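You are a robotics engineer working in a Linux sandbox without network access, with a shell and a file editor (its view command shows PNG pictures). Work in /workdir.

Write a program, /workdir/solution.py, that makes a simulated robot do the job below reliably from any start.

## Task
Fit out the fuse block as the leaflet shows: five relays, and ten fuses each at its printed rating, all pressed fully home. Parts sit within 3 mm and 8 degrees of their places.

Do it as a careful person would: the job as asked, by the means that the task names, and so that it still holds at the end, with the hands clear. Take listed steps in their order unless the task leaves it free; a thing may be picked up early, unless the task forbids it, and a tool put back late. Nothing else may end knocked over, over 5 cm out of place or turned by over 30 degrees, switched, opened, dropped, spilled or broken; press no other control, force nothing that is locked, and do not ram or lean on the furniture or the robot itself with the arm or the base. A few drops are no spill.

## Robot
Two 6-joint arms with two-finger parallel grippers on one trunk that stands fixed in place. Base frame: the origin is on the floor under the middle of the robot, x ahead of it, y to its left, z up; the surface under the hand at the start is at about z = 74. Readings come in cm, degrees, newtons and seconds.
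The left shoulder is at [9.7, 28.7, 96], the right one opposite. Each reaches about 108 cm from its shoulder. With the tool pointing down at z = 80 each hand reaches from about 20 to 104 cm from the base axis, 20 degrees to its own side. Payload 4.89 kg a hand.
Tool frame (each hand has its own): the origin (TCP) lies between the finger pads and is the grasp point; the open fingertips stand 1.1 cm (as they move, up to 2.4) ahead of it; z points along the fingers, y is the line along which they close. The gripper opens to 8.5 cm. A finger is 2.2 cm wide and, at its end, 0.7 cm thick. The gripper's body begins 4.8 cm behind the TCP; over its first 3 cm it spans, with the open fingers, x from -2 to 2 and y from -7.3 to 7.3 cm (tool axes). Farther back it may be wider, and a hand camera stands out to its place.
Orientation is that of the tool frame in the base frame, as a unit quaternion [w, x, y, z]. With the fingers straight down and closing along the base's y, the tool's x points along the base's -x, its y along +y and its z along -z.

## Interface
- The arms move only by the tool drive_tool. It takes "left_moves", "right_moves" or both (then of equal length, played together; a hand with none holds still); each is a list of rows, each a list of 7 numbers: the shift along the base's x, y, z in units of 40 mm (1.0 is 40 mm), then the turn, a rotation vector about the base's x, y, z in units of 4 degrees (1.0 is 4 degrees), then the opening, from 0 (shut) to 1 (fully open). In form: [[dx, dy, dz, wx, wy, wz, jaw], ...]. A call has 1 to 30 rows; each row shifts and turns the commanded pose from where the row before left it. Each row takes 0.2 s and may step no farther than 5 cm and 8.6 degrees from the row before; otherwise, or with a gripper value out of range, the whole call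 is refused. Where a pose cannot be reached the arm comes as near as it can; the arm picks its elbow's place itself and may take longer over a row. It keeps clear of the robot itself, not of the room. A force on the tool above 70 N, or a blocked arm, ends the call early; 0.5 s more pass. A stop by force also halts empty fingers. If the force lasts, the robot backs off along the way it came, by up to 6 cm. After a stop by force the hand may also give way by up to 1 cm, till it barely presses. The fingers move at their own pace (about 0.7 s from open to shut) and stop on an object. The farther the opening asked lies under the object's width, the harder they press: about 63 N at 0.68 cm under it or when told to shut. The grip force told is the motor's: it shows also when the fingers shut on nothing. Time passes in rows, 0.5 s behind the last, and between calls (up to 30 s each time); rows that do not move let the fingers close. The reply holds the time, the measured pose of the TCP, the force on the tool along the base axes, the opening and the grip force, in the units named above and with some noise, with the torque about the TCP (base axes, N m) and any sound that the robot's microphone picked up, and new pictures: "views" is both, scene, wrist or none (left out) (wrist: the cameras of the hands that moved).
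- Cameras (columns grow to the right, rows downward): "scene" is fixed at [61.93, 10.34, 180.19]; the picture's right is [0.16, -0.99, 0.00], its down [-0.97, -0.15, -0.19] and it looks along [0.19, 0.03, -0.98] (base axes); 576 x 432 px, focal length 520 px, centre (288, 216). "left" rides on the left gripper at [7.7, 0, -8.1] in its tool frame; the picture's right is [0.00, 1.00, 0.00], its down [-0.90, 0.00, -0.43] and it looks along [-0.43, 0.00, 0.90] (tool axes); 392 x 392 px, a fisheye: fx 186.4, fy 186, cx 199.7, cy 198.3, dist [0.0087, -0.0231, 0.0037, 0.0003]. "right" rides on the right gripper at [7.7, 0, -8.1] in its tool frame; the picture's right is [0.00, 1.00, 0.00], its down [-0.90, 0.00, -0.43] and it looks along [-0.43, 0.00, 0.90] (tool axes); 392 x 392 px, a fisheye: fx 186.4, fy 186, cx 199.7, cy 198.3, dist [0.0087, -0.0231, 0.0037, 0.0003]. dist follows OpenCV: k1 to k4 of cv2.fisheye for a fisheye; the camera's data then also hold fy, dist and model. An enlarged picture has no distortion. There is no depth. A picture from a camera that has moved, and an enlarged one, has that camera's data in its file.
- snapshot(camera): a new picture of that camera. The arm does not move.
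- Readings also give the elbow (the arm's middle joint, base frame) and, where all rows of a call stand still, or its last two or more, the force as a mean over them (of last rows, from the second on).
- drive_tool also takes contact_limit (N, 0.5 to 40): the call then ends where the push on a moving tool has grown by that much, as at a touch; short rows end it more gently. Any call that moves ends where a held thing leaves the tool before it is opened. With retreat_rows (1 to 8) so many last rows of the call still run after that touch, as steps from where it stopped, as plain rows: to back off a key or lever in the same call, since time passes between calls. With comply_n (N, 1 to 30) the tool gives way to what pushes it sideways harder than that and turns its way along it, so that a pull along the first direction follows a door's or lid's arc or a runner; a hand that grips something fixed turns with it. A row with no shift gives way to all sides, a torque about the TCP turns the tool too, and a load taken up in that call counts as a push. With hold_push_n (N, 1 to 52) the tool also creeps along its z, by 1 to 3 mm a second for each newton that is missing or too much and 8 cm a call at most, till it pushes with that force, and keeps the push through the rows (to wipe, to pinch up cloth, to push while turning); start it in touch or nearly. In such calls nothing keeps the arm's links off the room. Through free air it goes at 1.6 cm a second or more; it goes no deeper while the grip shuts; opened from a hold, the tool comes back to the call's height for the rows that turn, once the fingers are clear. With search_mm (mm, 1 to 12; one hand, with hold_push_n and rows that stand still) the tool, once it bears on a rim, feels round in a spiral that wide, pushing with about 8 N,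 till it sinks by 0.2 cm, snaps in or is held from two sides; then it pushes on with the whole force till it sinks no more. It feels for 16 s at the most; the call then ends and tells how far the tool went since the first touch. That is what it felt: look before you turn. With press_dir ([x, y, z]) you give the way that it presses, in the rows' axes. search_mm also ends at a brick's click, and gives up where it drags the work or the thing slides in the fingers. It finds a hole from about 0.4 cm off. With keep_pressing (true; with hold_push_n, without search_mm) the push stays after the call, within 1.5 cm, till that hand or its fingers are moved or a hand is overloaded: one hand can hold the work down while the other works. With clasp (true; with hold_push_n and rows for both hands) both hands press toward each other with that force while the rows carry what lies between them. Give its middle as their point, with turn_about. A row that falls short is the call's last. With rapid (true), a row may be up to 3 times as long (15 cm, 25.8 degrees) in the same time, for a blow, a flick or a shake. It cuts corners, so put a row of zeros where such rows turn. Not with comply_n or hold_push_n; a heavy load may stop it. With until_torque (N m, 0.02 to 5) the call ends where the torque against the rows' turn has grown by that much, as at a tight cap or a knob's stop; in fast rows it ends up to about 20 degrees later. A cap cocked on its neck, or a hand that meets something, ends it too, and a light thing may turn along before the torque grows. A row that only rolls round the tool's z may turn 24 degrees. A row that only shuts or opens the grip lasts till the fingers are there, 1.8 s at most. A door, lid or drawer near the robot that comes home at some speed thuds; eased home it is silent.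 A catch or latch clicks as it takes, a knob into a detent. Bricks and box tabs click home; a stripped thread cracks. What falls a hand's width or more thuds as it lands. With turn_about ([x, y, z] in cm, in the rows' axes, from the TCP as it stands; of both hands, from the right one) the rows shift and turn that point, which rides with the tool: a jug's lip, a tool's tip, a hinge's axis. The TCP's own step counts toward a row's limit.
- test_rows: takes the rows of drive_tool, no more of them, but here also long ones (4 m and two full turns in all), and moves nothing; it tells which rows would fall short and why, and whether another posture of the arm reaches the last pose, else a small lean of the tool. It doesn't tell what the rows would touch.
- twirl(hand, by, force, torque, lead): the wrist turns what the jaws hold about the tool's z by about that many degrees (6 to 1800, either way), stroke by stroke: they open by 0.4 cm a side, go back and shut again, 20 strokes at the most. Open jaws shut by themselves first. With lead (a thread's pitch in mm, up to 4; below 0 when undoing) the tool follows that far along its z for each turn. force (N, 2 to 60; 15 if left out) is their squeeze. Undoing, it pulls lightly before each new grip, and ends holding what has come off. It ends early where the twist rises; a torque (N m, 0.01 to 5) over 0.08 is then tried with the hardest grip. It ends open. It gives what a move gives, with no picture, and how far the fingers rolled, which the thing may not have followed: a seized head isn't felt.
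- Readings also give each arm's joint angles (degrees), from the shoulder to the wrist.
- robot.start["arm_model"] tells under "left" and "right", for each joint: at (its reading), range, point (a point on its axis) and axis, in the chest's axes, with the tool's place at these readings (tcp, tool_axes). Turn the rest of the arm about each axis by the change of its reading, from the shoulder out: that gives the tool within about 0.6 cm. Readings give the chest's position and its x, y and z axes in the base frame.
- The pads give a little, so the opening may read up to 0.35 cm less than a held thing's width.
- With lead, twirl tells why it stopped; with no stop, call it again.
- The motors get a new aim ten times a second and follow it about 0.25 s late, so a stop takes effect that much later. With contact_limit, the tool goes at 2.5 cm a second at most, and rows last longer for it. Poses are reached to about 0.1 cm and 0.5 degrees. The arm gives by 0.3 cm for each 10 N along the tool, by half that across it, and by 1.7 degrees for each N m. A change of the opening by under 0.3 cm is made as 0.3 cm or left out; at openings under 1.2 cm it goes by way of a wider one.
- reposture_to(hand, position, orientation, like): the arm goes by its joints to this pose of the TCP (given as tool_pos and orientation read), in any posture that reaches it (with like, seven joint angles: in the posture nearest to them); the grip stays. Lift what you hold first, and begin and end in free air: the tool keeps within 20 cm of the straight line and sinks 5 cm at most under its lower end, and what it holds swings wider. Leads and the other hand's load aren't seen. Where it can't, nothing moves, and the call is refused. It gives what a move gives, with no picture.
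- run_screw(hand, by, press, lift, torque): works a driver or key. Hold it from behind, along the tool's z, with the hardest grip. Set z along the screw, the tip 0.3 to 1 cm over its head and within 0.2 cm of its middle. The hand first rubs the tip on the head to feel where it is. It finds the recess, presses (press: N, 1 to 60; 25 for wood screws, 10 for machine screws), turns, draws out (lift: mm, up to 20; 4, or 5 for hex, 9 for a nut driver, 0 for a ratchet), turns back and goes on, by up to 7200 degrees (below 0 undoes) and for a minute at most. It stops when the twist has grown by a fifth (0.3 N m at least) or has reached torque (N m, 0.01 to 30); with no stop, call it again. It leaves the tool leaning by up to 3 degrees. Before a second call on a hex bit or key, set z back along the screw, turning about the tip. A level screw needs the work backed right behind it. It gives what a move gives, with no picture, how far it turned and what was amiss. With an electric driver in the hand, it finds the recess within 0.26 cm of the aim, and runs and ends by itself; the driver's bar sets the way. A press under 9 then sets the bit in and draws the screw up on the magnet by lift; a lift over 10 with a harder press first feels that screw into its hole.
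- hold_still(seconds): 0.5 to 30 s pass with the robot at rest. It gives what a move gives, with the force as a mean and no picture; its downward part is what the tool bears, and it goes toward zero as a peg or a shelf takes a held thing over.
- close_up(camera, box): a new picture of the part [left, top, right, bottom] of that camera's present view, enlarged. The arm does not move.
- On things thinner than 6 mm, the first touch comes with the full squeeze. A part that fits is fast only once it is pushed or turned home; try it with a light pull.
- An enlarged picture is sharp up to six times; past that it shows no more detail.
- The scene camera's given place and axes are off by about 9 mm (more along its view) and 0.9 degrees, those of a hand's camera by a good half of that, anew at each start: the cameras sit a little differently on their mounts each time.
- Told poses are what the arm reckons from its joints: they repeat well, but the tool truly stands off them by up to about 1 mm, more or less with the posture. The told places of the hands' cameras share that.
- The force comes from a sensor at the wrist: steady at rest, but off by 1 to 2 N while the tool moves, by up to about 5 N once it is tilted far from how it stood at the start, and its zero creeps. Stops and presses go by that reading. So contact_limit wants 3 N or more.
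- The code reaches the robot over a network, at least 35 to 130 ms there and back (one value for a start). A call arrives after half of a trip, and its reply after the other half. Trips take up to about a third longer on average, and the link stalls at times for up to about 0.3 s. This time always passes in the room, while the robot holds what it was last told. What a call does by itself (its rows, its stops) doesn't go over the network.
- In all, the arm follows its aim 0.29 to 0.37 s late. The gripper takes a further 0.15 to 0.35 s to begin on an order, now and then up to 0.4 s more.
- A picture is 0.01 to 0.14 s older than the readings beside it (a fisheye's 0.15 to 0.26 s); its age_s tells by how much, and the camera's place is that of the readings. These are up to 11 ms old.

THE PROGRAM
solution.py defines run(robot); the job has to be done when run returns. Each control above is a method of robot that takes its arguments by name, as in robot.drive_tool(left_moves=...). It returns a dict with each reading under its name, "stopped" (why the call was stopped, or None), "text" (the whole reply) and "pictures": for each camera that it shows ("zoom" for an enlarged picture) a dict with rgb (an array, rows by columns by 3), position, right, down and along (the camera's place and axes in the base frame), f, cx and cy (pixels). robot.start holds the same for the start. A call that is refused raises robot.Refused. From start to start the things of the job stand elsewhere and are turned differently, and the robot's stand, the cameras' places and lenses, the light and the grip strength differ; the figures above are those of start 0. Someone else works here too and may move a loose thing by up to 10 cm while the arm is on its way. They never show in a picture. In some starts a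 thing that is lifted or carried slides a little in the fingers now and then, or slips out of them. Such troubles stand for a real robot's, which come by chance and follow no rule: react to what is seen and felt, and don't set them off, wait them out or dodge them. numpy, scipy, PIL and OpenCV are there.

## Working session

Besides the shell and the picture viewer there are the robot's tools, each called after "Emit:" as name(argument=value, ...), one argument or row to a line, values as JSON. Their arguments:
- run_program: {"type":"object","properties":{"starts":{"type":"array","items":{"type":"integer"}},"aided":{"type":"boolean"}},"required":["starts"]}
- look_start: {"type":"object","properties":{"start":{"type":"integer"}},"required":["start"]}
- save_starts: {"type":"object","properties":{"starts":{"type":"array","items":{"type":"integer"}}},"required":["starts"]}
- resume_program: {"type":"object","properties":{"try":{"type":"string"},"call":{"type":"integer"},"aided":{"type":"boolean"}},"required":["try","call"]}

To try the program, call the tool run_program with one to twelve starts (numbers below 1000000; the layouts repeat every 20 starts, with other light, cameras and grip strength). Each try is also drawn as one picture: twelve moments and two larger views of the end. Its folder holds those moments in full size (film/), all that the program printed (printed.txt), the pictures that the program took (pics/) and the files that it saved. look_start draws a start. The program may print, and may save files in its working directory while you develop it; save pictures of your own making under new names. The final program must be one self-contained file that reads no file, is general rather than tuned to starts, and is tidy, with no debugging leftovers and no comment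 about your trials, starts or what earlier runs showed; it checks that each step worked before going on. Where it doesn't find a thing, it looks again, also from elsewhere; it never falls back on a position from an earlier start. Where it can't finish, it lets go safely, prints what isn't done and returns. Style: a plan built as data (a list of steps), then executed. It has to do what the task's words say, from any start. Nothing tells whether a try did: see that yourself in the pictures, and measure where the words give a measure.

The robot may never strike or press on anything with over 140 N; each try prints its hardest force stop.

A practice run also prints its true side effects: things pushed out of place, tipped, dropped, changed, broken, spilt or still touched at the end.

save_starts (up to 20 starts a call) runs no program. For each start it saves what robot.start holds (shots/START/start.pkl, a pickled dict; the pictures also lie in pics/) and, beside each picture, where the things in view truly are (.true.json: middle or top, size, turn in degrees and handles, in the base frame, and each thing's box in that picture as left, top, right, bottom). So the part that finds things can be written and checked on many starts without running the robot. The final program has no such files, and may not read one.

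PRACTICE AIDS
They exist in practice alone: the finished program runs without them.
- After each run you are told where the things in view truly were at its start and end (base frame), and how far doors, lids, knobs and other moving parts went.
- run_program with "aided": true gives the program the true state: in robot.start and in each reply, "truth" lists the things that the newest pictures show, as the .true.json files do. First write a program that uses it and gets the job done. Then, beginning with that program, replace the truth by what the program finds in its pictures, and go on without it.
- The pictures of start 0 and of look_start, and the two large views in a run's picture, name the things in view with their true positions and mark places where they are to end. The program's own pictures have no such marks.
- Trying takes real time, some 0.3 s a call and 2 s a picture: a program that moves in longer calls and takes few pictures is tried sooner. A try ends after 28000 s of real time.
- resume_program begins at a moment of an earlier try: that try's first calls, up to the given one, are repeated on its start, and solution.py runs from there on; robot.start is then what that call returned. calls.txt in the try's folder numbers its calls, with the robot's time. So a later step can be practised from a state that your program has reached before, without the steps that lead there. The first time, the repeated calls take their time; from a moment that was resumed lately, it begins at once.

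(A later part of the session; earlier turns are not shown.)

```bash
cd /workdir/src; cat hand.py reach.py parts.py
```

```text
from vision import *  # build: drop

# ---------------------------------------------------------------- the hands


class Trouble(Exception):
    """A step didn't work out; the caller looks again and tries anew."""


class Hand:
    """An arm with its gripper and camera.

    Rows add up from the commanded pose, so that pose is kept as aim. correction sets the camera's told place
    right, and footing the arm's told poses, so that both arms agree on where things are.
    """

    def __init__(self, robot, side):
        self.robot, self.side = robot, side
        self.arm = Kinematics(robot.start, side)
        self.footing = np.eye(4)
        self.read(robot.start)
        self.aim, self.opening = self.measured, FULL_OPENING
        self.lens = robot.start["pictures"][side]
        self.told_mount = inv(self.measured) @ camera_pose(self.lens)
        self.correction = np.eye(4)
        self.wood = None
        self.part = self.held = self.outline = None

    def read(self, reply):
        w, x, y, z = reply[self.side + "_orientation"]
        self.measured = self.footing @ pose(Rotation.from_quat([x, y, z, w]).as_matrix(), reply[self.side + "_tool_pos"])
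        self.joints = np.array(reply[self.side + "_joint angles"])[self.arm.used]
        self.force = np.array(reply[self.side + "_force"])
        self.width = reply[self.side + "_width"]
        self.stopped = reply.get("stopped")
        self.heard = str(reply.get("heard") or "")

    @property
    def mount(self):
        return self.told_mount @ self.correction

    @property
    def load(self):
        """The boxes of the part in the hand; held is its pose in the tool's frame."""
        return [] if self.part is None else self.part.shape.boxes(self.held)

    def boxes(self):
        return gripper_boxes(max(self.width, self.opening), self.width) + self.load

    def drive(self, poses, slack=1.5, **options):
        """Leads the tool through the poses, one row each. Tells whether it got to within slack (cm) of the end."""
        heard = ""
        for first in range(0, len(poses), 30):
            rows = []
            for T in poses[first:first + 30]:
                turn = np.degrees(rotvec(T[:3, :3] @ self.aim[:3, :3].T))
                rows.append([*map(float, np.r_[T[:3, 3] - self.aim[:3, 3], turn] / 4), self.opening / FULL_OPENING])
                self.aim = T
            try:
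                self.read(self.robot.drive_tool(**{self.side + "_moves": rows}, **options))
            except self.robot.Refused as refusal:
                self.aim = self.measured
                raise Trouble(f"a move was refused ({refusal})") from refusal
            self.heard = heard = heard + self.heard
            off, angle = gap(self.measured, self.aim)
            if self.stopped or off > slack or angle > 3 * slack:
                self.aim = self.measured
                return False
        return True

    def line(self, T, step=2.5, still=0, **options):
        return self.drive(between(self.aim, T, step) + [T] * still, **options)

    def settle(self, T):
        """In free air: brings the tool to rest at T, taking out what the aim has drifted by."""
        for _ in range(3):
            off, angle = gap(self.measured, T)
            if off < 0.045 and angle < 0.35:
                self.aim = blend(self.aim, self.measured, 0.4)
                return
            self.aim = blend(self.aim, self.measured, 0.8)
            self.line(T, still=1)

    def rise(self, height):
        return self.line(shifted(self.aim, height * EZ), step=1.5, still=1)

    def grip(self, opening):
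        self.opening = float(np.clip(opening, 0, FULL_OPENING))
        self.drive([self.aim])

    def view(self, picture, inside=None):
        boxes = [box.moved(self.measured) for box in blind_boxes(self.width)]
        return View(picture, self.footing @ camera_pose(picture) @ self.correction, boxes, inside)

    def overview(self):
        picture = self.robot.snapshot(camera=self.side)["pictures"][self.side]
        inside = np.zeros(picture["rgb"].shape[:2], np.uint8)
        cv2.circle(inside, (int(picture["cx"]), int(picture["cy"])), int(0.97 * picture["f"]), 1, -1)
        return self.view(picture, inside)

    def close_up(self, point, half):
        """An enlarged picture of what lies within half (cm) of a point."""
        local = apply(inv(self.measured @ self.mount), point)
        size = self.lens["rgb"].shape[0]
        side = int(np.clip(2 * self.lens["f"] * np.arctan2(half, np.linalg.norm(local)), size / 6, size / 1.6))
        left, top = np.clip(project(self.lens, local) - side / 2, 0, size - side).astype(int).tolist()
        return self.view(self.robot.close_up(camera=self.side, box=[left, top, left + side, top + side])["pictures"]["zoom"])

    def load_view(self):
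        """An enlarged picture of the part in the hand, in the tool's frame."""
        view = self.close_up(apply(self.measured @ self.held, self.part.shape.middle), 3.8)
        return View(view.lens, self.mount, blind_boxes(self.width))
from hand import *  # build: drop

# ---------------------------------------------------------------- keeping clear

AMPLE = 1.5


def stacked(boxes):
    return (np.array([box.T for box in boxes]), np.array([box.half for box in boxes]), np.array([box.berth for box in boxes]))


def separation(A, a, B, b):
    """For pairs of boxes (poses and half sizes) the widest gap along any of their separating axes."""
    R = np.einsum("nki,nkj->nij", A[:, :3, :3], B[:, :3, :3])
    t = np.einsum("nki,nk->ni", A[:, :3, :3], B[:, :3, 3] - A[:, :3, 3])
    sides = R.transpose(0, 2, 1)
    crossed = np.cross(np.eye(3)[None, :, None], sides[:, None]).reshape(-1, 9, 3)
    axes = np.concatenate([np.broadcast_to(np.eye(3), R.shape), sides, crossed], 1)
    length = np.linalg.norm(axes, axis=2)
    gaps = np.abs(axes @ t[..., None]) - np.abs(axes) @ a[..., None] - np.abs(axes @ R) @ b[..., None]
    return np.where(length > 0.02, gaps[..., 0] / np.maximum(length, 0.02), -np.inf).max(1)


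class Clutter:
    """The bench top and the boxes that stand on it."""

    def __init__(self, bench, boxes):
        self.bench = bench
        self.T, self.half, self.berth = stacked(boxes)

    def distance(self, points):
        """From each point to each box, less the box's berth."""
        R = self.T[:, :3, :3]
        local = (points.reshape(-1, 3) @ R.transpose(1, 0, 2).reshape(3, -1)).reshape(-1, len(R), 3)
        out = np.abs(local - np.einsum("bi,bij->bj", self.T[:, :3, 3], R)) - self.half
        apart = np.linalg.norm(np.maximum(out, 0), axis=-1) + np.minimum(out.max(-1), 0) - self.berth
        return apart.reshape(*points.shape[:-1], len(R))

    def room(self, frames, boxes):
        """For each frame that carries the boxes: their room to the clutter (AMPLE at most), and to the bench."""
        T, half, berth = stacked(boxes)
        T = frames[:, None] @ T
        low = (T[..., 2, 3] - (np.abs(T[..., 2, :3]) * half).sum(-1) - berth).min(1) - self.bench
        n, i, j = np.nonzero(self.distance(T[..., :3, 3]) - (np.linalg.norm(half, axis=1) + berth)[:, None] < AMPLE)
        room = np.full(len(frames), AMPLE)
        np.minimum.at(room, n, separation(T[n, i], half[i], self.T[j], self.half[j]) - berth[i] - self.berth[j])
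        return room, low

    def arm_room(self, arm, tools, q):
        """The room (cm) that the forearm and the wrist keep to the clutter and the bench."""
        elbow, first, second, third = arm.joints(q).transpose(1, 0, 2)
        balls = [(first, 6.7), (second, 6.7), (third, 6.7), (0.8 * first + 0.2 * elbow, 6.0), (0.6 * first + 0.4 * elbow, 6.0)]
        balls += [(tools[:, :3, 3] + z * tools[:, :3, 2], radius) for z, radius in ((-11.5, 4.4), (-14.5, 4.6), (-18.0, 4.6))]
        middles, radii = np.stack([ball[0] for ball in balls], 1), np.array([ball[1] for ball in balls])
        room = np.minimum(self.distance(middles).min(2), middles[..., 2] - self.bench) - radii
        return room.min(1)

    def admits(self, arm, tools, boxes):
        """Joint angles for the tool poses, and the room and height of the hand; the room is -1 where the arm can't."""
        tools = np.asarray(tools)
        q, spare = arm.ik(tools)
        room, low = np.full(len(tools), -1.0), np.full(len(tools), -1.0)
        fine = np.nonzero((spare > 3) & (q[:, 2] > 14) & (q[:, 2] < 146))[0]
        if len(fine):
            fine = fine[self.arm_room(arm, tools[fine], q[fine]) > 0.5]
        if len(fine):
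            room[fine], low[fine] = self.room(tools[fine], boxes)
        return q, room, low


def joint_path(arm, q0, q1):
    """Tool poses from one posture to another, gently sped up and slowed down, without the first."""
    share = np.linspace(0, 1, 41)
    tools = arm.fk(q0 + share[:, None] * (q1 - q0))
    steps = np.array([gap(a, b) for a, b in zip(tools[1:], tools[:-1])])
    length = np.r_[0, np.cumsum(np.maximum(steps[:, 0] / 3.8, steps[:, 1] / 7.2) + 1e-6)]
    speeds = np.ones(int(length[-1]) + 2)
    speeds[[0, -1]] = 0.5
    return list(arm.fk(q0 + np.interp(np.cumsum(speeds) / speeds.sum() * length[-1], length, share)[:, None] * (q1 - q0)))


def way_up(arm, T, level):
    """Poses from T straight up to a level; high up they draw in toward the arm's base, where reach is short."""
    rise = level - T[2, 3]
    if rise < 0.2:
        return [T]
    top = shifted(T, rise * EZ)
    if rise > 1.5 and arm.ik(top)[0][0, 2] < 25:
        clear = shifted(T, 1.5 * EZ)
        inward = unit((arm.base - T[:3, 3]) * (1, 1, 0))
        return [T, clear] + between(clear, shifted(top, 0.6 * (rise - 1.5) * inward), 2.5)
    return [T] + between(T, top, 2)


def route(arm, start, goal, clutter, boxes):
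    """The lowest clear way between two tool poses: straight up, across by the joints, and straight down."""
    for height in (6, 8.5, 11, 13.5, 16, 19, 23, 29, 35):
        rise, descent = (way_up(arm, T, clutter.bench + height) for T in (start, goal))
        q = arm.ik([rise[-1], descent[-1]])[0]
        across = [rise[-1]] + joint_path(arm, *q)[:-1] + [descent[-1]]
        path = rise + across + descent[::-1]
        _, room, low = clutter.admits(arm, path, boxes)
        upright = np.array([any(np.allclose(T[:2, 3], end[:2, 3], atol=0.01) for end in (start, goal)) for T in path])
        upright[len(rise):len(rise) + len(across)] = False
        if np.all(np.where(upright, arm.ik(path)[1] > 0, (room > 0.9) & (low > 3.0))):
            return path[1:] if len(rise) > 1 else path[2:]
    return None
from reach import *  # build: drop

# ---------------------------------------------------------------- telling the parts apart

# A hue is (log red/green, log blue/green), counted from the hue of the bench's wood so that a colour cast drops out.
# For each colour: its direction from the neutral hue, how far that may be off (degrees), and its least saturation.
NEUTRAL = (-0.2, 0.33)
COLOURS = {"blue": (125, 30, 0.22), "purple": (63, 20, 0.17), "red": (0, 20, 0.25), "brown": (-35, 13, 0.2),
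           "orange": (-47, 17, 0.5), "yellow": (-81, 17, 0.45), "green": (-143, 30, 0.22)}

# Each kind's shape, the look of its body and of its pins.
KINDS = {"20 A fuse": (FUSE, "yellow", "neutral"), "30 A fuse": (FUSE, "green", "neutral"), "40 A fuse": (FUSE, "orange", "neutral"),
         "50 A fuse": (FUSE, "red", "neutral"), "60 A fuse": (FUSE, "blue", "neutral"), "70 A fuse": (FUSE, "brown", "neutral"),
         "100 A fuse": (FUSE, "purple", "neutral"), "black relay": (CUBE, "black", "brass"), "blue relay": (CUBE, "blue", "brass"),
         "grey relay": (CUBE, "grey", "brass"), "flasher": (CAN, "neutral", "brass")}

# A relay's label: its height, its ink (1 light, -1 dark), and for each line the text, half width, top and bottom.
# It reads upright from the robot when the relay's pins match the socket.
LABELS = {kind: (2.6, ink, (("12V", 0.72, 0.77, 0.16), (rating, 0.73, -0.13, -0.74)))
          for kind, ink, rating in (("black relay", 1, "40A"), ("blue relay", 1, "30A"), ("grey relay", -1, "20A"))}
LABELS["flasher"] = (3.2, -1, (("12V", 0.34, 0.36, 0.07), ("FLASH", 0.65, -0.08, -0.37)))

MAP_STEP = 0.07
LYING = rot(EX, 90)


def tones(view):
    """Per pixel the hue's two numbers and the log brightness."""
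    log = np.log(view.smooth + 10)
    return np.dstack([log[..., 0] - log[..., 1], log[..., 2] - log[..., 1], log.max(2)])


def looks(view, wood):
    """For each look a map: 1 where the picture clearly has it, -1 where it clearly hasn't."""
    red, blue, light = (tones(view) - wood).transpose(2, 0, 1).astype(np.float32)
    saturation, angle = cv2.cartToPolar(red - NEUTRAL[0], blue - NEUTRAL[1], angleInDegrees=True)
    maps = {name: np.minimum((wide - np.abs((angle - direction + 180) % 360 - 180)) / 5, (saturation - least) / 0.06)
            for name, (direction, wide, least) in COLOURS.items()}
    maps["brown"] = np.minimum(maps["brown"], np.minimum(0.48 - saturation, 0.08 - light) / 0.06)
    maps["colour"] = np.max([maps[name] for name in COLOURS if name != "brown"], axis=0)
    maps["brass"] = cv2.dilate(maps["yellow"], np.ones((7, 7), np.uint8))
    maps["wood"] = (0.16 - np.hypot(red, blue - 0.02)) / 0.06
    maps["neutral"] = (0.18 - saturation) / 0.06
    maps["black"] = np.minimum(np.maximum(maps["neutral"], (-1.2 - light) / 0.2), (-0.38 - light) / 0.12)
    maps["grey"] = np.minimum(maps["neutral"], (light + 0.5) / 0.12)
    return {name: np.clip(value, -1, 1) for name, value in maps.items()}


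class Part:
    """A fuse or relay, and where it rests: "bench", "holder", "tray", "block", or "askew" on or against something."""

    def __init__(self, kind, T, rest):
        self.kind, self.shape, self.T, self.rest = kind, KINDS[kind][0], T, rest

    @property
    def middle(self):
        return apply(self.T, self.shape.middle)

    @property
    def upright(self):
        return self.T[2, 2] > 0.9

    def boxes(self):
        return self.shape.boxes(self.T)


def match(view, wood, kind, poses, radius, spread, fixtures, others):
    """The best of the poses for a kind of part, slid by up to radius and then fitted: (merit, pose)."""
    shape, body, pins = KINDS[kind]
    flat = view.square_on(pose(p=apply(poses[0], shape.middle)), radius + 3.6, MAP_STEP)
    maps = looks(flat, wood)
    untaken = ~flat.cover([box.corners() for box in others])
    shown = flat.free() & untaken
    if ((maps[body] > 0) & shown).sum() * MAP_STEP ** 2 < 0.6:
        return 0.0, poses[0]
    off_fixtures = ~flat.cover([box.corners() for box in fixtures])
    telling = [maps[name] * untaken * (off_fixtures | (name not in ("neutral", "grey", "black")) | (maps[name] < 0)) for name in (body, pins)]
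    results = [(0.0, poses[0])]
    for score, T in search(flat, shape, poses, radius, *telling)[:3 + len(poses) // 100]:
        T, agreement = fit_pose(view, shape, T, spread, fixtures + others)
        solid = flat.cover([apply(T, corners) for corners in shape.body])
        if (solid & shown).sum() > 0.4 * solid.sum() > 0:
            results.append((score + 1.5 * agreement + 0.5 * (maps[body][solid & shown] > 0).mean(), T))
    return max(results, key=lambda result: result[0])


def lettering(lines, half, step):
    size = 2 * int(half / step) + 1
    page = np.zeros((size, size), np.float32)
    for text, half_width, top, bottom in lines:
        glyphs = np.zeros((90, 320), np.uint8)
        cv2.putText(glyphs, text, (10, 70), cv2.FONT_HERSHEY_SIMPLEX, 2.0, 255, 7)
        x, y, w, h = cv2.boundingRect(glyphs)
        left, right, up, down = (int(round(size / 2 + v / step)) for v in (-half_width, half_width, -top, -bottom))
        page[up:down, left:right] = cv2.resize(glyphs[y:y + h, x:x + w], (right - left, down - up), interpolation=cv2.INTER_AREA)
    return cv2.GaussianBlur(page, (0, 0), 1.5)


def read_label(view, kind, T):
    """Turns an upright relay's pose about its axis till the label fits. Returns the pose, and whether that is sure."""
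    height, ink, lines = LABELS[kind]
    step, half = 0.02, max(line[1] for line in lines) + 0.15
    face = view.square_on(T @ pose(rot(EZ, -90), (0, 0, height)), half + 0.6, step).smooth.mean(2)
    face = ink * (cv2.GaussianBlur(face, (0, 0), 1.2) - cv2.GaussianBlur(face, (0, 0), 12))
    page = lettering(lines, half, step)
    page = page - cv2.GaussianBlur(page, (0, 0), 12)
    centre, inset = (len(face) - 1) / 2, int(0.4 / step)
    yaws = np.arange(0, 360, 1.0 if KINDS[kind][0] is CAN else 90)
    scores = []
    for yaw in yaws:
        upright = cv2.warpAffine(face, cv2.getRotationMatrix2D((centre, centre), -yaw, 1), face.shape)
        scores.append(cv2.matchTemplate(upright[inset:-inset, inset:-inset], page, cv2.TM_CCOEFF_NORMED).max())
    best = int(np.argmax(scores))
    rival = max(score for score, yaw in zip(scores, yaws) if 40 < (yaw - yaws[best]) % 360 < 320)
    return T @ pose(rot(EZ, yaws[best])), scores[best] > max(0.5, rival + 0.12)
```

```bash
cd /workdir/src; cat bench.py stock.py
```

```text
from parts import *  # build: drop

# ---------------------------------------------------------------- the bench and its fixtures

BENCH_GUESS = 74.0
PARKING = (40.0, 64.0, 107.0)
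TRUNK = Box(np.eye(4), (-25, -50, 0), (14, 50, 103), 2.0)

# How the hand is turned (yaw, lean outward, lean sideways; degrees) for each calibration view, and the block's y looked at.
CALIBRATION_VIEWS = [((0, 0, 0), 7), ((0, 0, 0), -7), ((60, 15, 25), -3), ((105, 15, 0), 0),
                     ((0, 30, 0), 3), ((-60, 15, -25), 3), ((-105, 15, 0), 0)]


def level(T):
    """The pose without its tilt."""
    return pose(rot(EZ, np.degrees(np.arctan2(T[1, 0], T[0, 0]))), T[:3, 3])


def turned(T, yaws):
    return [T @ pose(rot(EZ, yaw)) for yaw in yaws]


def brightness(flat):
    """Log brightness against the picture's usual one, which is the bench's."""
    value = np.log(flat.smooth.max(2) + 10)
    return value - np.median(value[flat.inside > 0])


def darkness(flat):
    return np.clip((-brightness(flat) - 0.35) * 4, -1, 1)


def hand_turn(outward, yaw, lean, sideways):
    return rot(np.cross(EZ, outward), -lean) @ rot(outward, sideways) @ rot(EZ, yaw) @ DOWN


class Bench:
    """Knows where the fixed things stand, and moves the hands among them."""

    def __init__(self, robot):
        self.robot = robot
        self.hands = {side: Hand(robot, side) for side in ("left", "right")}
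        self.block = self.leaflet = None
        self.racks = {"holder": pose(p=(0, RACK_OFFSET, RACK_HEIGHT - BLOCK_HEIGHT)),
                      "tray": pose(p=(0, -RACK_OFFSET, RACK_HEIGHT - BLOCK_HEIGHT))}
        self.block_shape = BLOCK
        self.working = None
        self.parts = []

    # ---- the room

    @property
    def top(self):
        return BENCH_GUESS if self.block is None else self.block[2, 3] - BLOCK_HEIGHT

    def fixture(self, name):
        return self.block if name == "block" else self.block @ self.racks[name]

    def fixture_boxes(self):
        boxes = [Box(self.block, (6.0, -11.2, -BLOCK_HEIGHT), (12.2, -7.8, -0.6))]
        for name, height, half, flange, bolts in FIXTURE_SIZES:
            frame = self.fixture(name)
            boxes += [Box(frame, (-half[0], -half[1], -height), (half[0], half[1], 0)),
                      Box(frame, (-flange[0], -flange[1], -height), (flange[0], flange[1], 0.32 - height))]
            boxes += [Box(frame, (x - 0.5, y - 0.5, -height), (x + 0.5, y + 0.5, 0.8 - height)) for x, y in bolts]
        return boxes

    def leaflet_boxes(self):
        if self.leaflet is None:
            return [Box(self.block, (11, -45, -BLOCK_HEIGHT), (50, 45, 24))]
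        frame, (width, length) = self.block @ self.leaflet, LEAFLET_SIZE
        return [Box(frame @ pose(rot(EY, -LEAFLET_SLOPE)), (0, -width / 2, -18), (length, width / 2, 0), 0.8)]

    def clutter(self, hand, skip=()):
        """All that this hand has to keep off, but for the parts to skip."""
        other = self.hands["left" if hand.side == "right" else "right"]
        boxes = [TRUNK, Box(other.measured, (-9, -9, -32), (10, 9, 2), 2.0)]
        if self.block is not None:
            boxes += self.fixture_boxes() + self.leaflet_boxes() + [Box(self.block, (31, -90, -BLOCK_HEIGHT), (80, 90, 90))]
        return Clutter(self.top, boxes + [box for part in self.parts if part not in skip for box in part.boxes()])

    # ---- moving

    def parking(self, hand):
        return pose(DOWN, np.array(PARKING) * (1, 1 if hand.side == "left" else -1, 1))

    def park(self, hand):
        if gap(hand.measured, self.parking(hand))[0] > 3:
            self.travel(hand, self.parking(hand))

    def take_turn(self, hand):
        """One hand works at a time; the other waits at the robot's side."""
        for other in self.hands.values():
            if other is not hand:
                self.park(other)
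        self.working = hand

    def travel(self, hand, goal, skip=()):
        clutter, boxes = self.clutter(hand, skip), hand.boxes()
        path = route(hand.arm, hand.aim, goal, clutter, boxes)
        if path is None:
            halt = pose(DOWN, (50, self.parking(hand)[1, 3] / 2, PARKING[2]))
            legs = route(hand.arm, hand.aim, halt, clutter, boxes), route(hand.arm, halt, goal, clutter, boxes)
            if None in legs:
                raise Trouble("there is no clear way")
            path = legs[0] + legs[1]
        if not hand.drive(path + [goal]):
            raise Trouble(f"the {hand.side} hand was stopped on its way ({hand.stopped})")

    def viewpoints(self, hand, point, distance):
        """Tool poses from which the camera sees a point at a distance, and the lines of sight."""
        outward = unit((point - hand.arm.base) * (1, 1, 0))
        turns = np.array([hand_turn(outward, *angles) for angles in
                          itertools.product(range(-180, 180, 15), (-15, 0, 15, 30, 45), (-25, 0, 25))])
        sights = np.array([rot(EY, -angle) @ EZ for angle in (16, 0, 28, -12)])
        tools = np.tile(np.eye(4), (len(sights), len(turns), 1, 1))
        tools[..., :3, :3] = turns
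        tools[..., :3, 3] = point - np.einsum("tij,sj->sti", turns, distance * sights + hand.mount[:3, 3])
        return tools.reshape(-1, 4, 4), np.einsum("tij,sj->sti", turns, sights).reshape(-1, 3)

    def go_to_cheapest(self, hand, tools, cost):
        order = np.argsort(cost)
        for batch in np.array_split(order, 12):
            _, room, low = self.clutter(hand).admits(hand.arm, tools[batch], hand.boxes())
            for i in batch[(room > 1.3) & (low > 2)][:3]:
                if route(hand.arm, hand.aim, tools[i], self.clutter(hand), hand.boxes()) is not None:
                    self.travel(hand, tools[i])
                    return hand.drive([tools[i]] * 2)
        raise Trouble("there is no place to look from")

    def look_from(self, hand, point, distance, direction=-EZ, near=None):
        """Brings the camera to see a point from as near a direction as may be, in a posture near the given one."""
        self.take_turn(hand)
        tools, sights = self.viewpoints(hand, point, distance)
        swing = np.abs(hand.arm.ik(tools)[0] - (hand.joints if near is None else near)).max(1)
        askew = np.degrees(np.arccos(np.clip(sights @ direction, -1, 1)))
        self.go_to_cheapest(hand, tools, askew + 0.1 * swing + 10 * (1 + tools[:, 2, 2]))

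    # ---- finding the fixtures

    def find_block(self):
        """Looks for the long dark box: in the first pictures, then in new ones with the arms out of the way."""
        plane = pose(p=(75, 0, BENCH_GUESS + BLOCK_HEIGHT))

        def views():
            yield self.robot.start["pictures"]["scene"], None
            for hand in self.hands.values():
                yield None, hand
                self.park(hand)
            yield self.robot.snapshot(camera="scene")["pictures"]["scene"], None
            for hand in self.hands.values():
                self.look_from(hand, np.array([60, hand.arm.base[1] / 3, BENCH_GUESS]), 48)
                yield None, hand

        for picture, hand in views():
            view = hand.overview() if hand else View(picture, camera_pose(picture))
            flat = view.square_on(plane, (52, 60), 0.4)
            score, block = search(flat, BLOCK_OUTLINE, turned(plane, range(-40, 41, 4)), 38, darkness(flat))[0]
            if score > 0.85:
                self.block = block
                return
        raise Trouble("the fuse block isn't to be seen")

    def learn_wood(self, hand, view):
        """Notes how the bare bench in front of the block looks to this hand's camera."""
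        flat = view.square_on(self.block @ pose(p=(-10, 0, -BLOCK_HEIGHT)), (18, 40), 0.4)
        hand.wood = np.median(tones(flat)[flat.free(self.fixture_boxes(), 4)], axis=0)

    def locate_leaflet(self, hand, view):
        leaflet = self.block @ pose(p=(17, 0, -BLOCK_HEIGHT))
        flat = view.square_on(leaflet, (28, 52), 0.4)
        unlike_wood = -looks(flat, hand.wood)["wood"]
        for radius, yaws in ((15, range(-24, 25, 4)), (4, range(-6, 7, 2)), (1.5, (-1, 0, 1))):
            _, leaflet = search(flat, LEAFLET_FOOT, turned(leaflet, yaws), radius, 2 * unlike_wood, blinds=self.fixture_boxes())[0]
        leaflet, agreement = fit_pose(view, LEAFLET, leaflet, (1.0, 1.5, 0.1, 0.1, 2, 2), reach=0.8, frame=leaflet)
        return level(leaflet), agreement

    def overviews(self, hand):
        """Pictures from high above the block, each from another place."""
        for across, lean in ((0, 0.15), (12, 0.3), (-12, 0.3), (0, 0.5)):
            self.look_from(hand, apply(self.block, (4, across, 0)), 38, unit((lean, 0, -1)))
            yield hand.overview()

    def place_block(self, side):
        for view in self.overviews(self.hands[side]):
            flat = view.square_on(self.block, (16, 24), 0.2)
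            score, block = search(flat, BLOCK_OUTLINE, turned(self.block, range(-8, 9, 2)), 6, darkness(flat))[0]
            if score > 0.8:
                self.block = level(fit_pose(view, BLOCK_OUTLINE, block, (0.5, 0.5, 0.3, 0.3, 0.3, 1.5), reach=0.5)[0])
                return
        raise Trouble("the fuse block isn't where it first seemed to be")

    def find_leaflet(self, side):
        """Finds where the leaflet's board stands behind the block, since the hands have to keep off it."""
        hand = self.hands[side]
        for view in self.overviews(hand):
            self.learn_wood(hand, view)
            leaflet, agreement = self.locate_leaflet(hand, view)
            self.note("leaflet", view, agreement, leaflet)  # build: drop
            if agreement > 0.6:
                self.leaflet = inv(self.block) @ leaflet
                return
        if self.leaflet is None:
            raise Trouble("the leaflet isn't to be seen")

    def calibrate(self, side):
        """Looks at the block from several sides, to learn how the camera truly sits on the hand."""
        hand, sightings = self.hands[side], []
        self.take_turn(hand)
        for angles, y in CALIBRATION_VIEWS * 2:
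            point = apply(self.block, (0, y, 0))
            tools, _ = self.viewpoints(hand, point, 21)
            wanted = hand_turn(unit((point - hand.arm.base) * (1, 1, 0)), *angles)
            self.go_to_cheapest(hand, tools, 3 - np.einsum("nij,ij->n", tools[:, :3, :3], wanted) + np.linspace(0, 0.01, len(tools)))
            view = hand.close_up(point, 8.6)
            guesses = [T for rise in np.arange(-2.4, 2.5, 0.4) for T in turned(shifted(self.block, rise * EZ), (-1.5, 0, 1.5))]
            _, block = search(view.square_on(self.block, (9, 17), 0.08), self.block_shape, guesses, 2.4)[0]
            for reach in (0.25, 0.12):
                block, score = fit_pose(view, self.block_shape, block, (0.5, 0.5, 0.8, 1, 1, 1), reach=reach, frame=pose(p=point))
            self.note("calib", view, score, block)  # build: drop
            if score < 0.72:
                continue
            if abs(y) == 7 and len(self.block_shape.edges) < len(BLOCK.edges) + 400:
                self.block_shape = self.block_shape.printed(learn_print(view, block, (0, y, BLOCK_PRINT_Z), (5.6, 6.6), 300))
            sightings.append((view.T @ inv(hand.correction), inv(view.T) @ block, y))
            if self.solve_mount(hand, sightings) < 0.12 and len(sightings) >= len(CALIBRATION_VIEWS):
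                return
        if len(sightings) < 4:
            raise Trouble(f"the {side} camera doesn't make out the block's slots")

    def calibrate_both(self):
        self.calibrate("right")
        block, left = self.block, self.hands["left"]
        self.calibrate("left")
        left.footing, self.block = block @ inv(self.block), block
        left.aim, left.measured = left.footing @ left.aim, left.footing @ left.measured

    def solve_mount(self, hand, sightings):
        """The camera's offset and the block's pose that agree best with the sightings; returns the misfit (cm)."""
        def block(x):
            return shifted(self.block @ twist((0, 0, 0, 0, 0, x[9])), x[6:9])

        def misses(x):
            rows = []
            for told, seen, y in sightings:
                probes = np.array([(-5, y - 6, 0), (5, y - 6, 0), (-5, y + 6, 0), (5, y + 6, 0)])
                rows.append((apply(inv(told @ twist(x[:6])) @ block(x), probes) - apply(seen, probes)) * (1, 1, 0.6))
            return np.ravel(rows)

        spread = np.array([0.5, 0.5, 0.5, 0.008, 0.008, 0.008, 2, 2, 1, 0.1])
        x = least_squares(lambda x: np.r_[misses(x) / 0.05, x / spread], np.zeros(10), loss="soft_l1", f_scale=2).x
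        misfit = np.sqrt(np.mean(misses(x) ** 2))
        hand.correction, self.block = twist(x[:6]), block(x)
        self.note("mount", None, misfit, hand.correction, self.block)  # build: drop
        return misfit
from bench import *  # build: drop

# ---------------------------------------------------------------- the loose parts

# Each rack's hand, its places, the kinds that it takes, and the turns that they may have there.
RACKS = {"holder": ("left", HOLDER_SLOTS, [kind for kind in KINDS if KINDS[kind][0] is FUSE], (0,)),
         "tray": ("right", TRAY_POCKETS, [kind for kind in KINDS if KINDS[kind][0] is not FUSE], range(0, 90, 10))}

# Places to look down on, in the block's frame: round the fixtures, and farther out.
LOOKOUTS = [(x, side * y) for side in (1, -1) for x, y in ((9, 37), (7, 15), (-13, 14), (-13, 37))]
FAR_LOOKOUTS = [(-24, 0), (7, 0)] + [(x, side * y) for side in (1, -1) for x, y in ((-3, 24), (-25, 24), (-18, 54), (4, 54), (21, 36))]
WORK_AREA = (-40, -66), (27, 66)


def attitudes(tilts, yaws, rolls):
    return [rot(EZ, yaw) @ rot(EX, tilt) @ rot(EZ, roll) for tilt, yaw, roll in itertools.product(tilts, yaws, rolls)]


# The ways in which each shape rests on a level surface, and those in which it may lean on something.
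RESTING = {FUSE: attitudes([90], range(0, 360, 10), [0, 90]) + attitudes([0, 180], range(0, 180, 10), [0]),
           CUBE: attitudes([90], range(0, 360, 10), [0]) + attitudes([0, 180], range(0, 90, 10), [0]),
           CAN: attitudes([90], range(0, 360, 10), [0]) + attitudes([0, 180], [0], [0])}
LEANING = {shape: attitudes(range(18, 170, 18), range(0, 360, 15), rolls)
           for shape, rolls in ((FUSE, (0, 18, 40, 65, 90, -65, -40, -18)), (CUBE, (0, 18, 36, 54, 72)), (CAN, [0]))}

# How far a part's pose may be off, along (cm) and about (degrees) x, y and z.
LOOSE, SQUARE, RACKED = (0.3, 0.3, 0.3, 7, 7, 7), (0.3, 0.3, 0.06, 1.5, 1.5, 6), (0.15, 0.15, 0.05, 2, 2, 4)
POOR_MERIT, FAIR_MERIT, GOOD_MERIT = 1.2, 1.8, 2.15
FULL_MERIT = {FUSE: 3.2, CUBE: 3.3, CAN: 2.7}


class Stock(Bench):
    """Finds the parts and keeps track of them."""

    def loose(self, kind=None):
        return [part for part in self.parts if part.rest != "block" and kind in (None, part.kind)]

    def boxes_near(self, point, skip=None):
        return [box for part in self.parts if part is not skip and np.linalg.norm(part.middle - point) < 9 for box in part.boxes()]

    def rack_places(self, rack):
        return [self.fixture(rack) @ pose(p=(x, y, 0)) for x, y in RACKS[rack][1]]

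    def taken(self, place, skip=None):
        return any(part is not skip and np.linalg.norm(part.T[:3, 3] - place[:3, 3]) < 1.2 for part in self.parts)

    def supports(self, point):
        """The heights of what a part near a point may rest on."""
        boxes = self.fixture_boxes() + [part.boxes()[0] for part in self.parts if part.rest == "block"]
        tops = np.array([box.corners()[:, 2].max() for box in boxes])
        apart = Clutter(self.top, boxes).distance(np.array([np.r_[point[:2], top - 0.1] for top in tops])).diagonal()
        heights = [self.top]
        for top in np.sort(tops[apart < 1.5]):
            if top > heights[-1] + 0.9:
                heights.append(top)
        return heights

    def squared(self, shape, T):
        """Where a part rests, and its pose without the tilt and height that only a picture's errors give it."""
        middle, k = apply(T, shape.middle), np.abs(T[2, :3]).argmax()
        R = swung(T, middle, T[:3, k] * np.sign(T[2, k]), EZ)[:3, :3]
        if shape is CAN and k < 2:
            R = swung(T, middle, T[:3, 2], unit(T[:3, 2] * (1, 1, 0)))[:3, :3]
        for rack in RACKS:
            for place in self.rack_places(rack):
                if T[2, 2] > 0.99 and np.linalg.norm(T[:3, 3] - place[:3, 3]) < 0.6:
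                    return rack, pose(R, (*(middle - R @ shape.middle)[:2], place[2, 3]))
        ideal = shape.resting(R, np.r_[middle[:2], self.top])
        off, angle = gap(ideal @ pose(p=shape.middle), T @ pose(p=shape.middle))
        room, _ = Clutter(self.top, self.fixture_boxes()).room(ideal[None], shape.boxes(np.eye(4)))
        return ("bench", ideal) if off < 0.45 and angle < 7 and room[0] > -0.1 else ("askew", T)

    def best_match(self, hand, view, guesses, radius, spread):
        """The merit, pose and kind of the part that fits best, from each kind's guessed poses."""
        fixtures = self.fixture_boxes()
        results = [(*match(view, hand.wood, kind, poses, radius, spread, fixtures, self.boxes_near(poses[0][:3, 3])), kind)
                   for kind, poses in guesses]
        return sorted(results, key=lambda result: -result[0])

    def enter(self, view, merit, T, kind):
        """Notes a part if it fits its picture well, and tells whether it did."""
        self.note("identify", view, kind, merit, T)  # build: drop
        if merit > GOOD_MERIT - 0.3 * (kind == "70 A fuse"):
            self.parts.append(Part(kind, *self.squared(KINDS[kind][0], T)[::-1]))
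            return True
        return False

    def read_rack(self, rack):
        """Notes anew what stands in a rack."""
        side, _, kinds, yaws = RACKS[rack]
        hand, frame = self.hands[side], self.fixture(rack)
        self.look_from(hand, frame[:3, 3], 26)
        view = hand.close_up(frame[:3, 3], 9.5)
        self.parts = [part for part in self.parts if part.rest != rack]
        for place in sorted(self.rack_places(rack), key=lambda place: np.linalg.norm(place[:3, 3] - view.eye)):
            self.enter(view, *self.best_match(hand, view, [(kind, turned(place, yaws)) for kind in kinds], 0.35, RACKED)[0])

    def identify(self, hand, view, point):
        """Notes the part that a picture shows near a point, however it lies; tells whether there is one."""
        heights = self.supports(point)

        def guesses(kind, turns, middle, levels):
            shape, sight = KINDS[kind][0], middle - view.eye
            poses = [shape.resting(R, np.r_[middle[:2], height]) for R in turns[shape] for height in levels]
            return kind, [shifted(T, sight * (1, 1, 0) * (apply(T, shape.middle)[2] - middle[2]) / sight[2]) for T in poses]

        results = self.best_match(hand, view, [guesses(kind, RESTING, point, heights) for kind in KINDS], 2.8, LOOSE)
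        merit, T, kind = results[0]
        if POOR_MERIT < merit < FULL_MERIT[KINDS[kind][0]]:
            for rival, T, kind in results[:2]:
                shape = KINDS[kind][0]
                level = min(heights, key=lambda height: abs(height - apply(T, shape.corners)[:, 2].min()))
                if rival > merit - 0.6:
                    results += self.best_match(hand, view, [guesses(kind, LEANING, apply(T, shape.middle), [level])], 1.3, LOOSE)
        return self.enter(view, *max(results, key=lambda result: result[0]))

    def examine(self, point):
        hand = self.nearer_hand(point)
        self.look_from(hand, point, 21)
        return self.identify(hand, hand.close_up(point, 5.8), point)

    def spots(self, hand, view, point):
        """Where a picture shows something that isn't accounted for. Forgets the parts that it shows gone."""
        step, plane = 0.1, pose(p=(*point[:2], self.top + 0.6))
        flat = view.square_on(plane, 22, step)
        shown = flat.free(self.leaflet_boxes(), 8)
        bare, maps = shown & flat.free(self.fixture_boxes(), 4), looks(flat, hand.wood)
        strange = (shown & (maps["colour"] > 0)) | (bare & (maps["wood"] < 0))
        for part in self.loose():
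            solid = bare & flat.cover([apply(part.T, corners) for corners in part.shape.body])
            if solid.sum() * step ** 2 > 4 and strange[solid].mean() < 0.15:
                self.parts.remove(part)
        strange &= flat.free([box for part in self.parts for box in part.boxes()], 4)
        strange = cv2.morphologyEx(strange.astype(np.uint8), cv2.MORPH_OPEN, np.ones((4, 4), np.uint8))
        _, _, stats, middles = cv2.connectedComponentsWithStats(cv2.morphologyEx(strange, cv2.MORPH_CLOSE, np.ones((7, 7), np.uint8)))
        areas, spots = stats[1:, cv2.CC_STAT_AREA] * step ** 2, flat.on_plane(middles[1:], plane[:3, 3])
        places = apply(inv(self.block), spots)[:, :2]
        return list(spots[(areas > 0.5) & (areas < 45) & (places > WORK_AREA[0]).all(1) & (places < WORK_AREA[1]).all(1)])

    def scan(self, point):
        """Looks over the bench round a place, and notes the parts that lie there."""
        hand, point = self.nearer_hand(point), np.r_[point[:2], self.top]
        self.look_from(hand, point, 37)
        view, barren = hand.close_up(point, 18), []
        for _ in range(14):
            spots = [spot for spot in self.spots(hand, view, point) if all(np.linalg.norm(spot - old) > 1.0 for old in barren)]
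            if not _: self.note("spots", view, spots)  # build: drop
            if not spots:
                return
            spot = min(spots, key=lambda spot: np.linalg.norm(spot - point))
            barren.append(spot)
            with contextlib.suppress(Trouble):
                if self.examine(spot):
                    barren.pop()

    def nearer_hand(self, point):
        """The hand on that side of the block; near the middle, the one that is at work."""
        across = point[1] - self.block[1, 3]
        return self.working if abs(across) < 4 else self.hands["left" if across > 0 else "right"]
```

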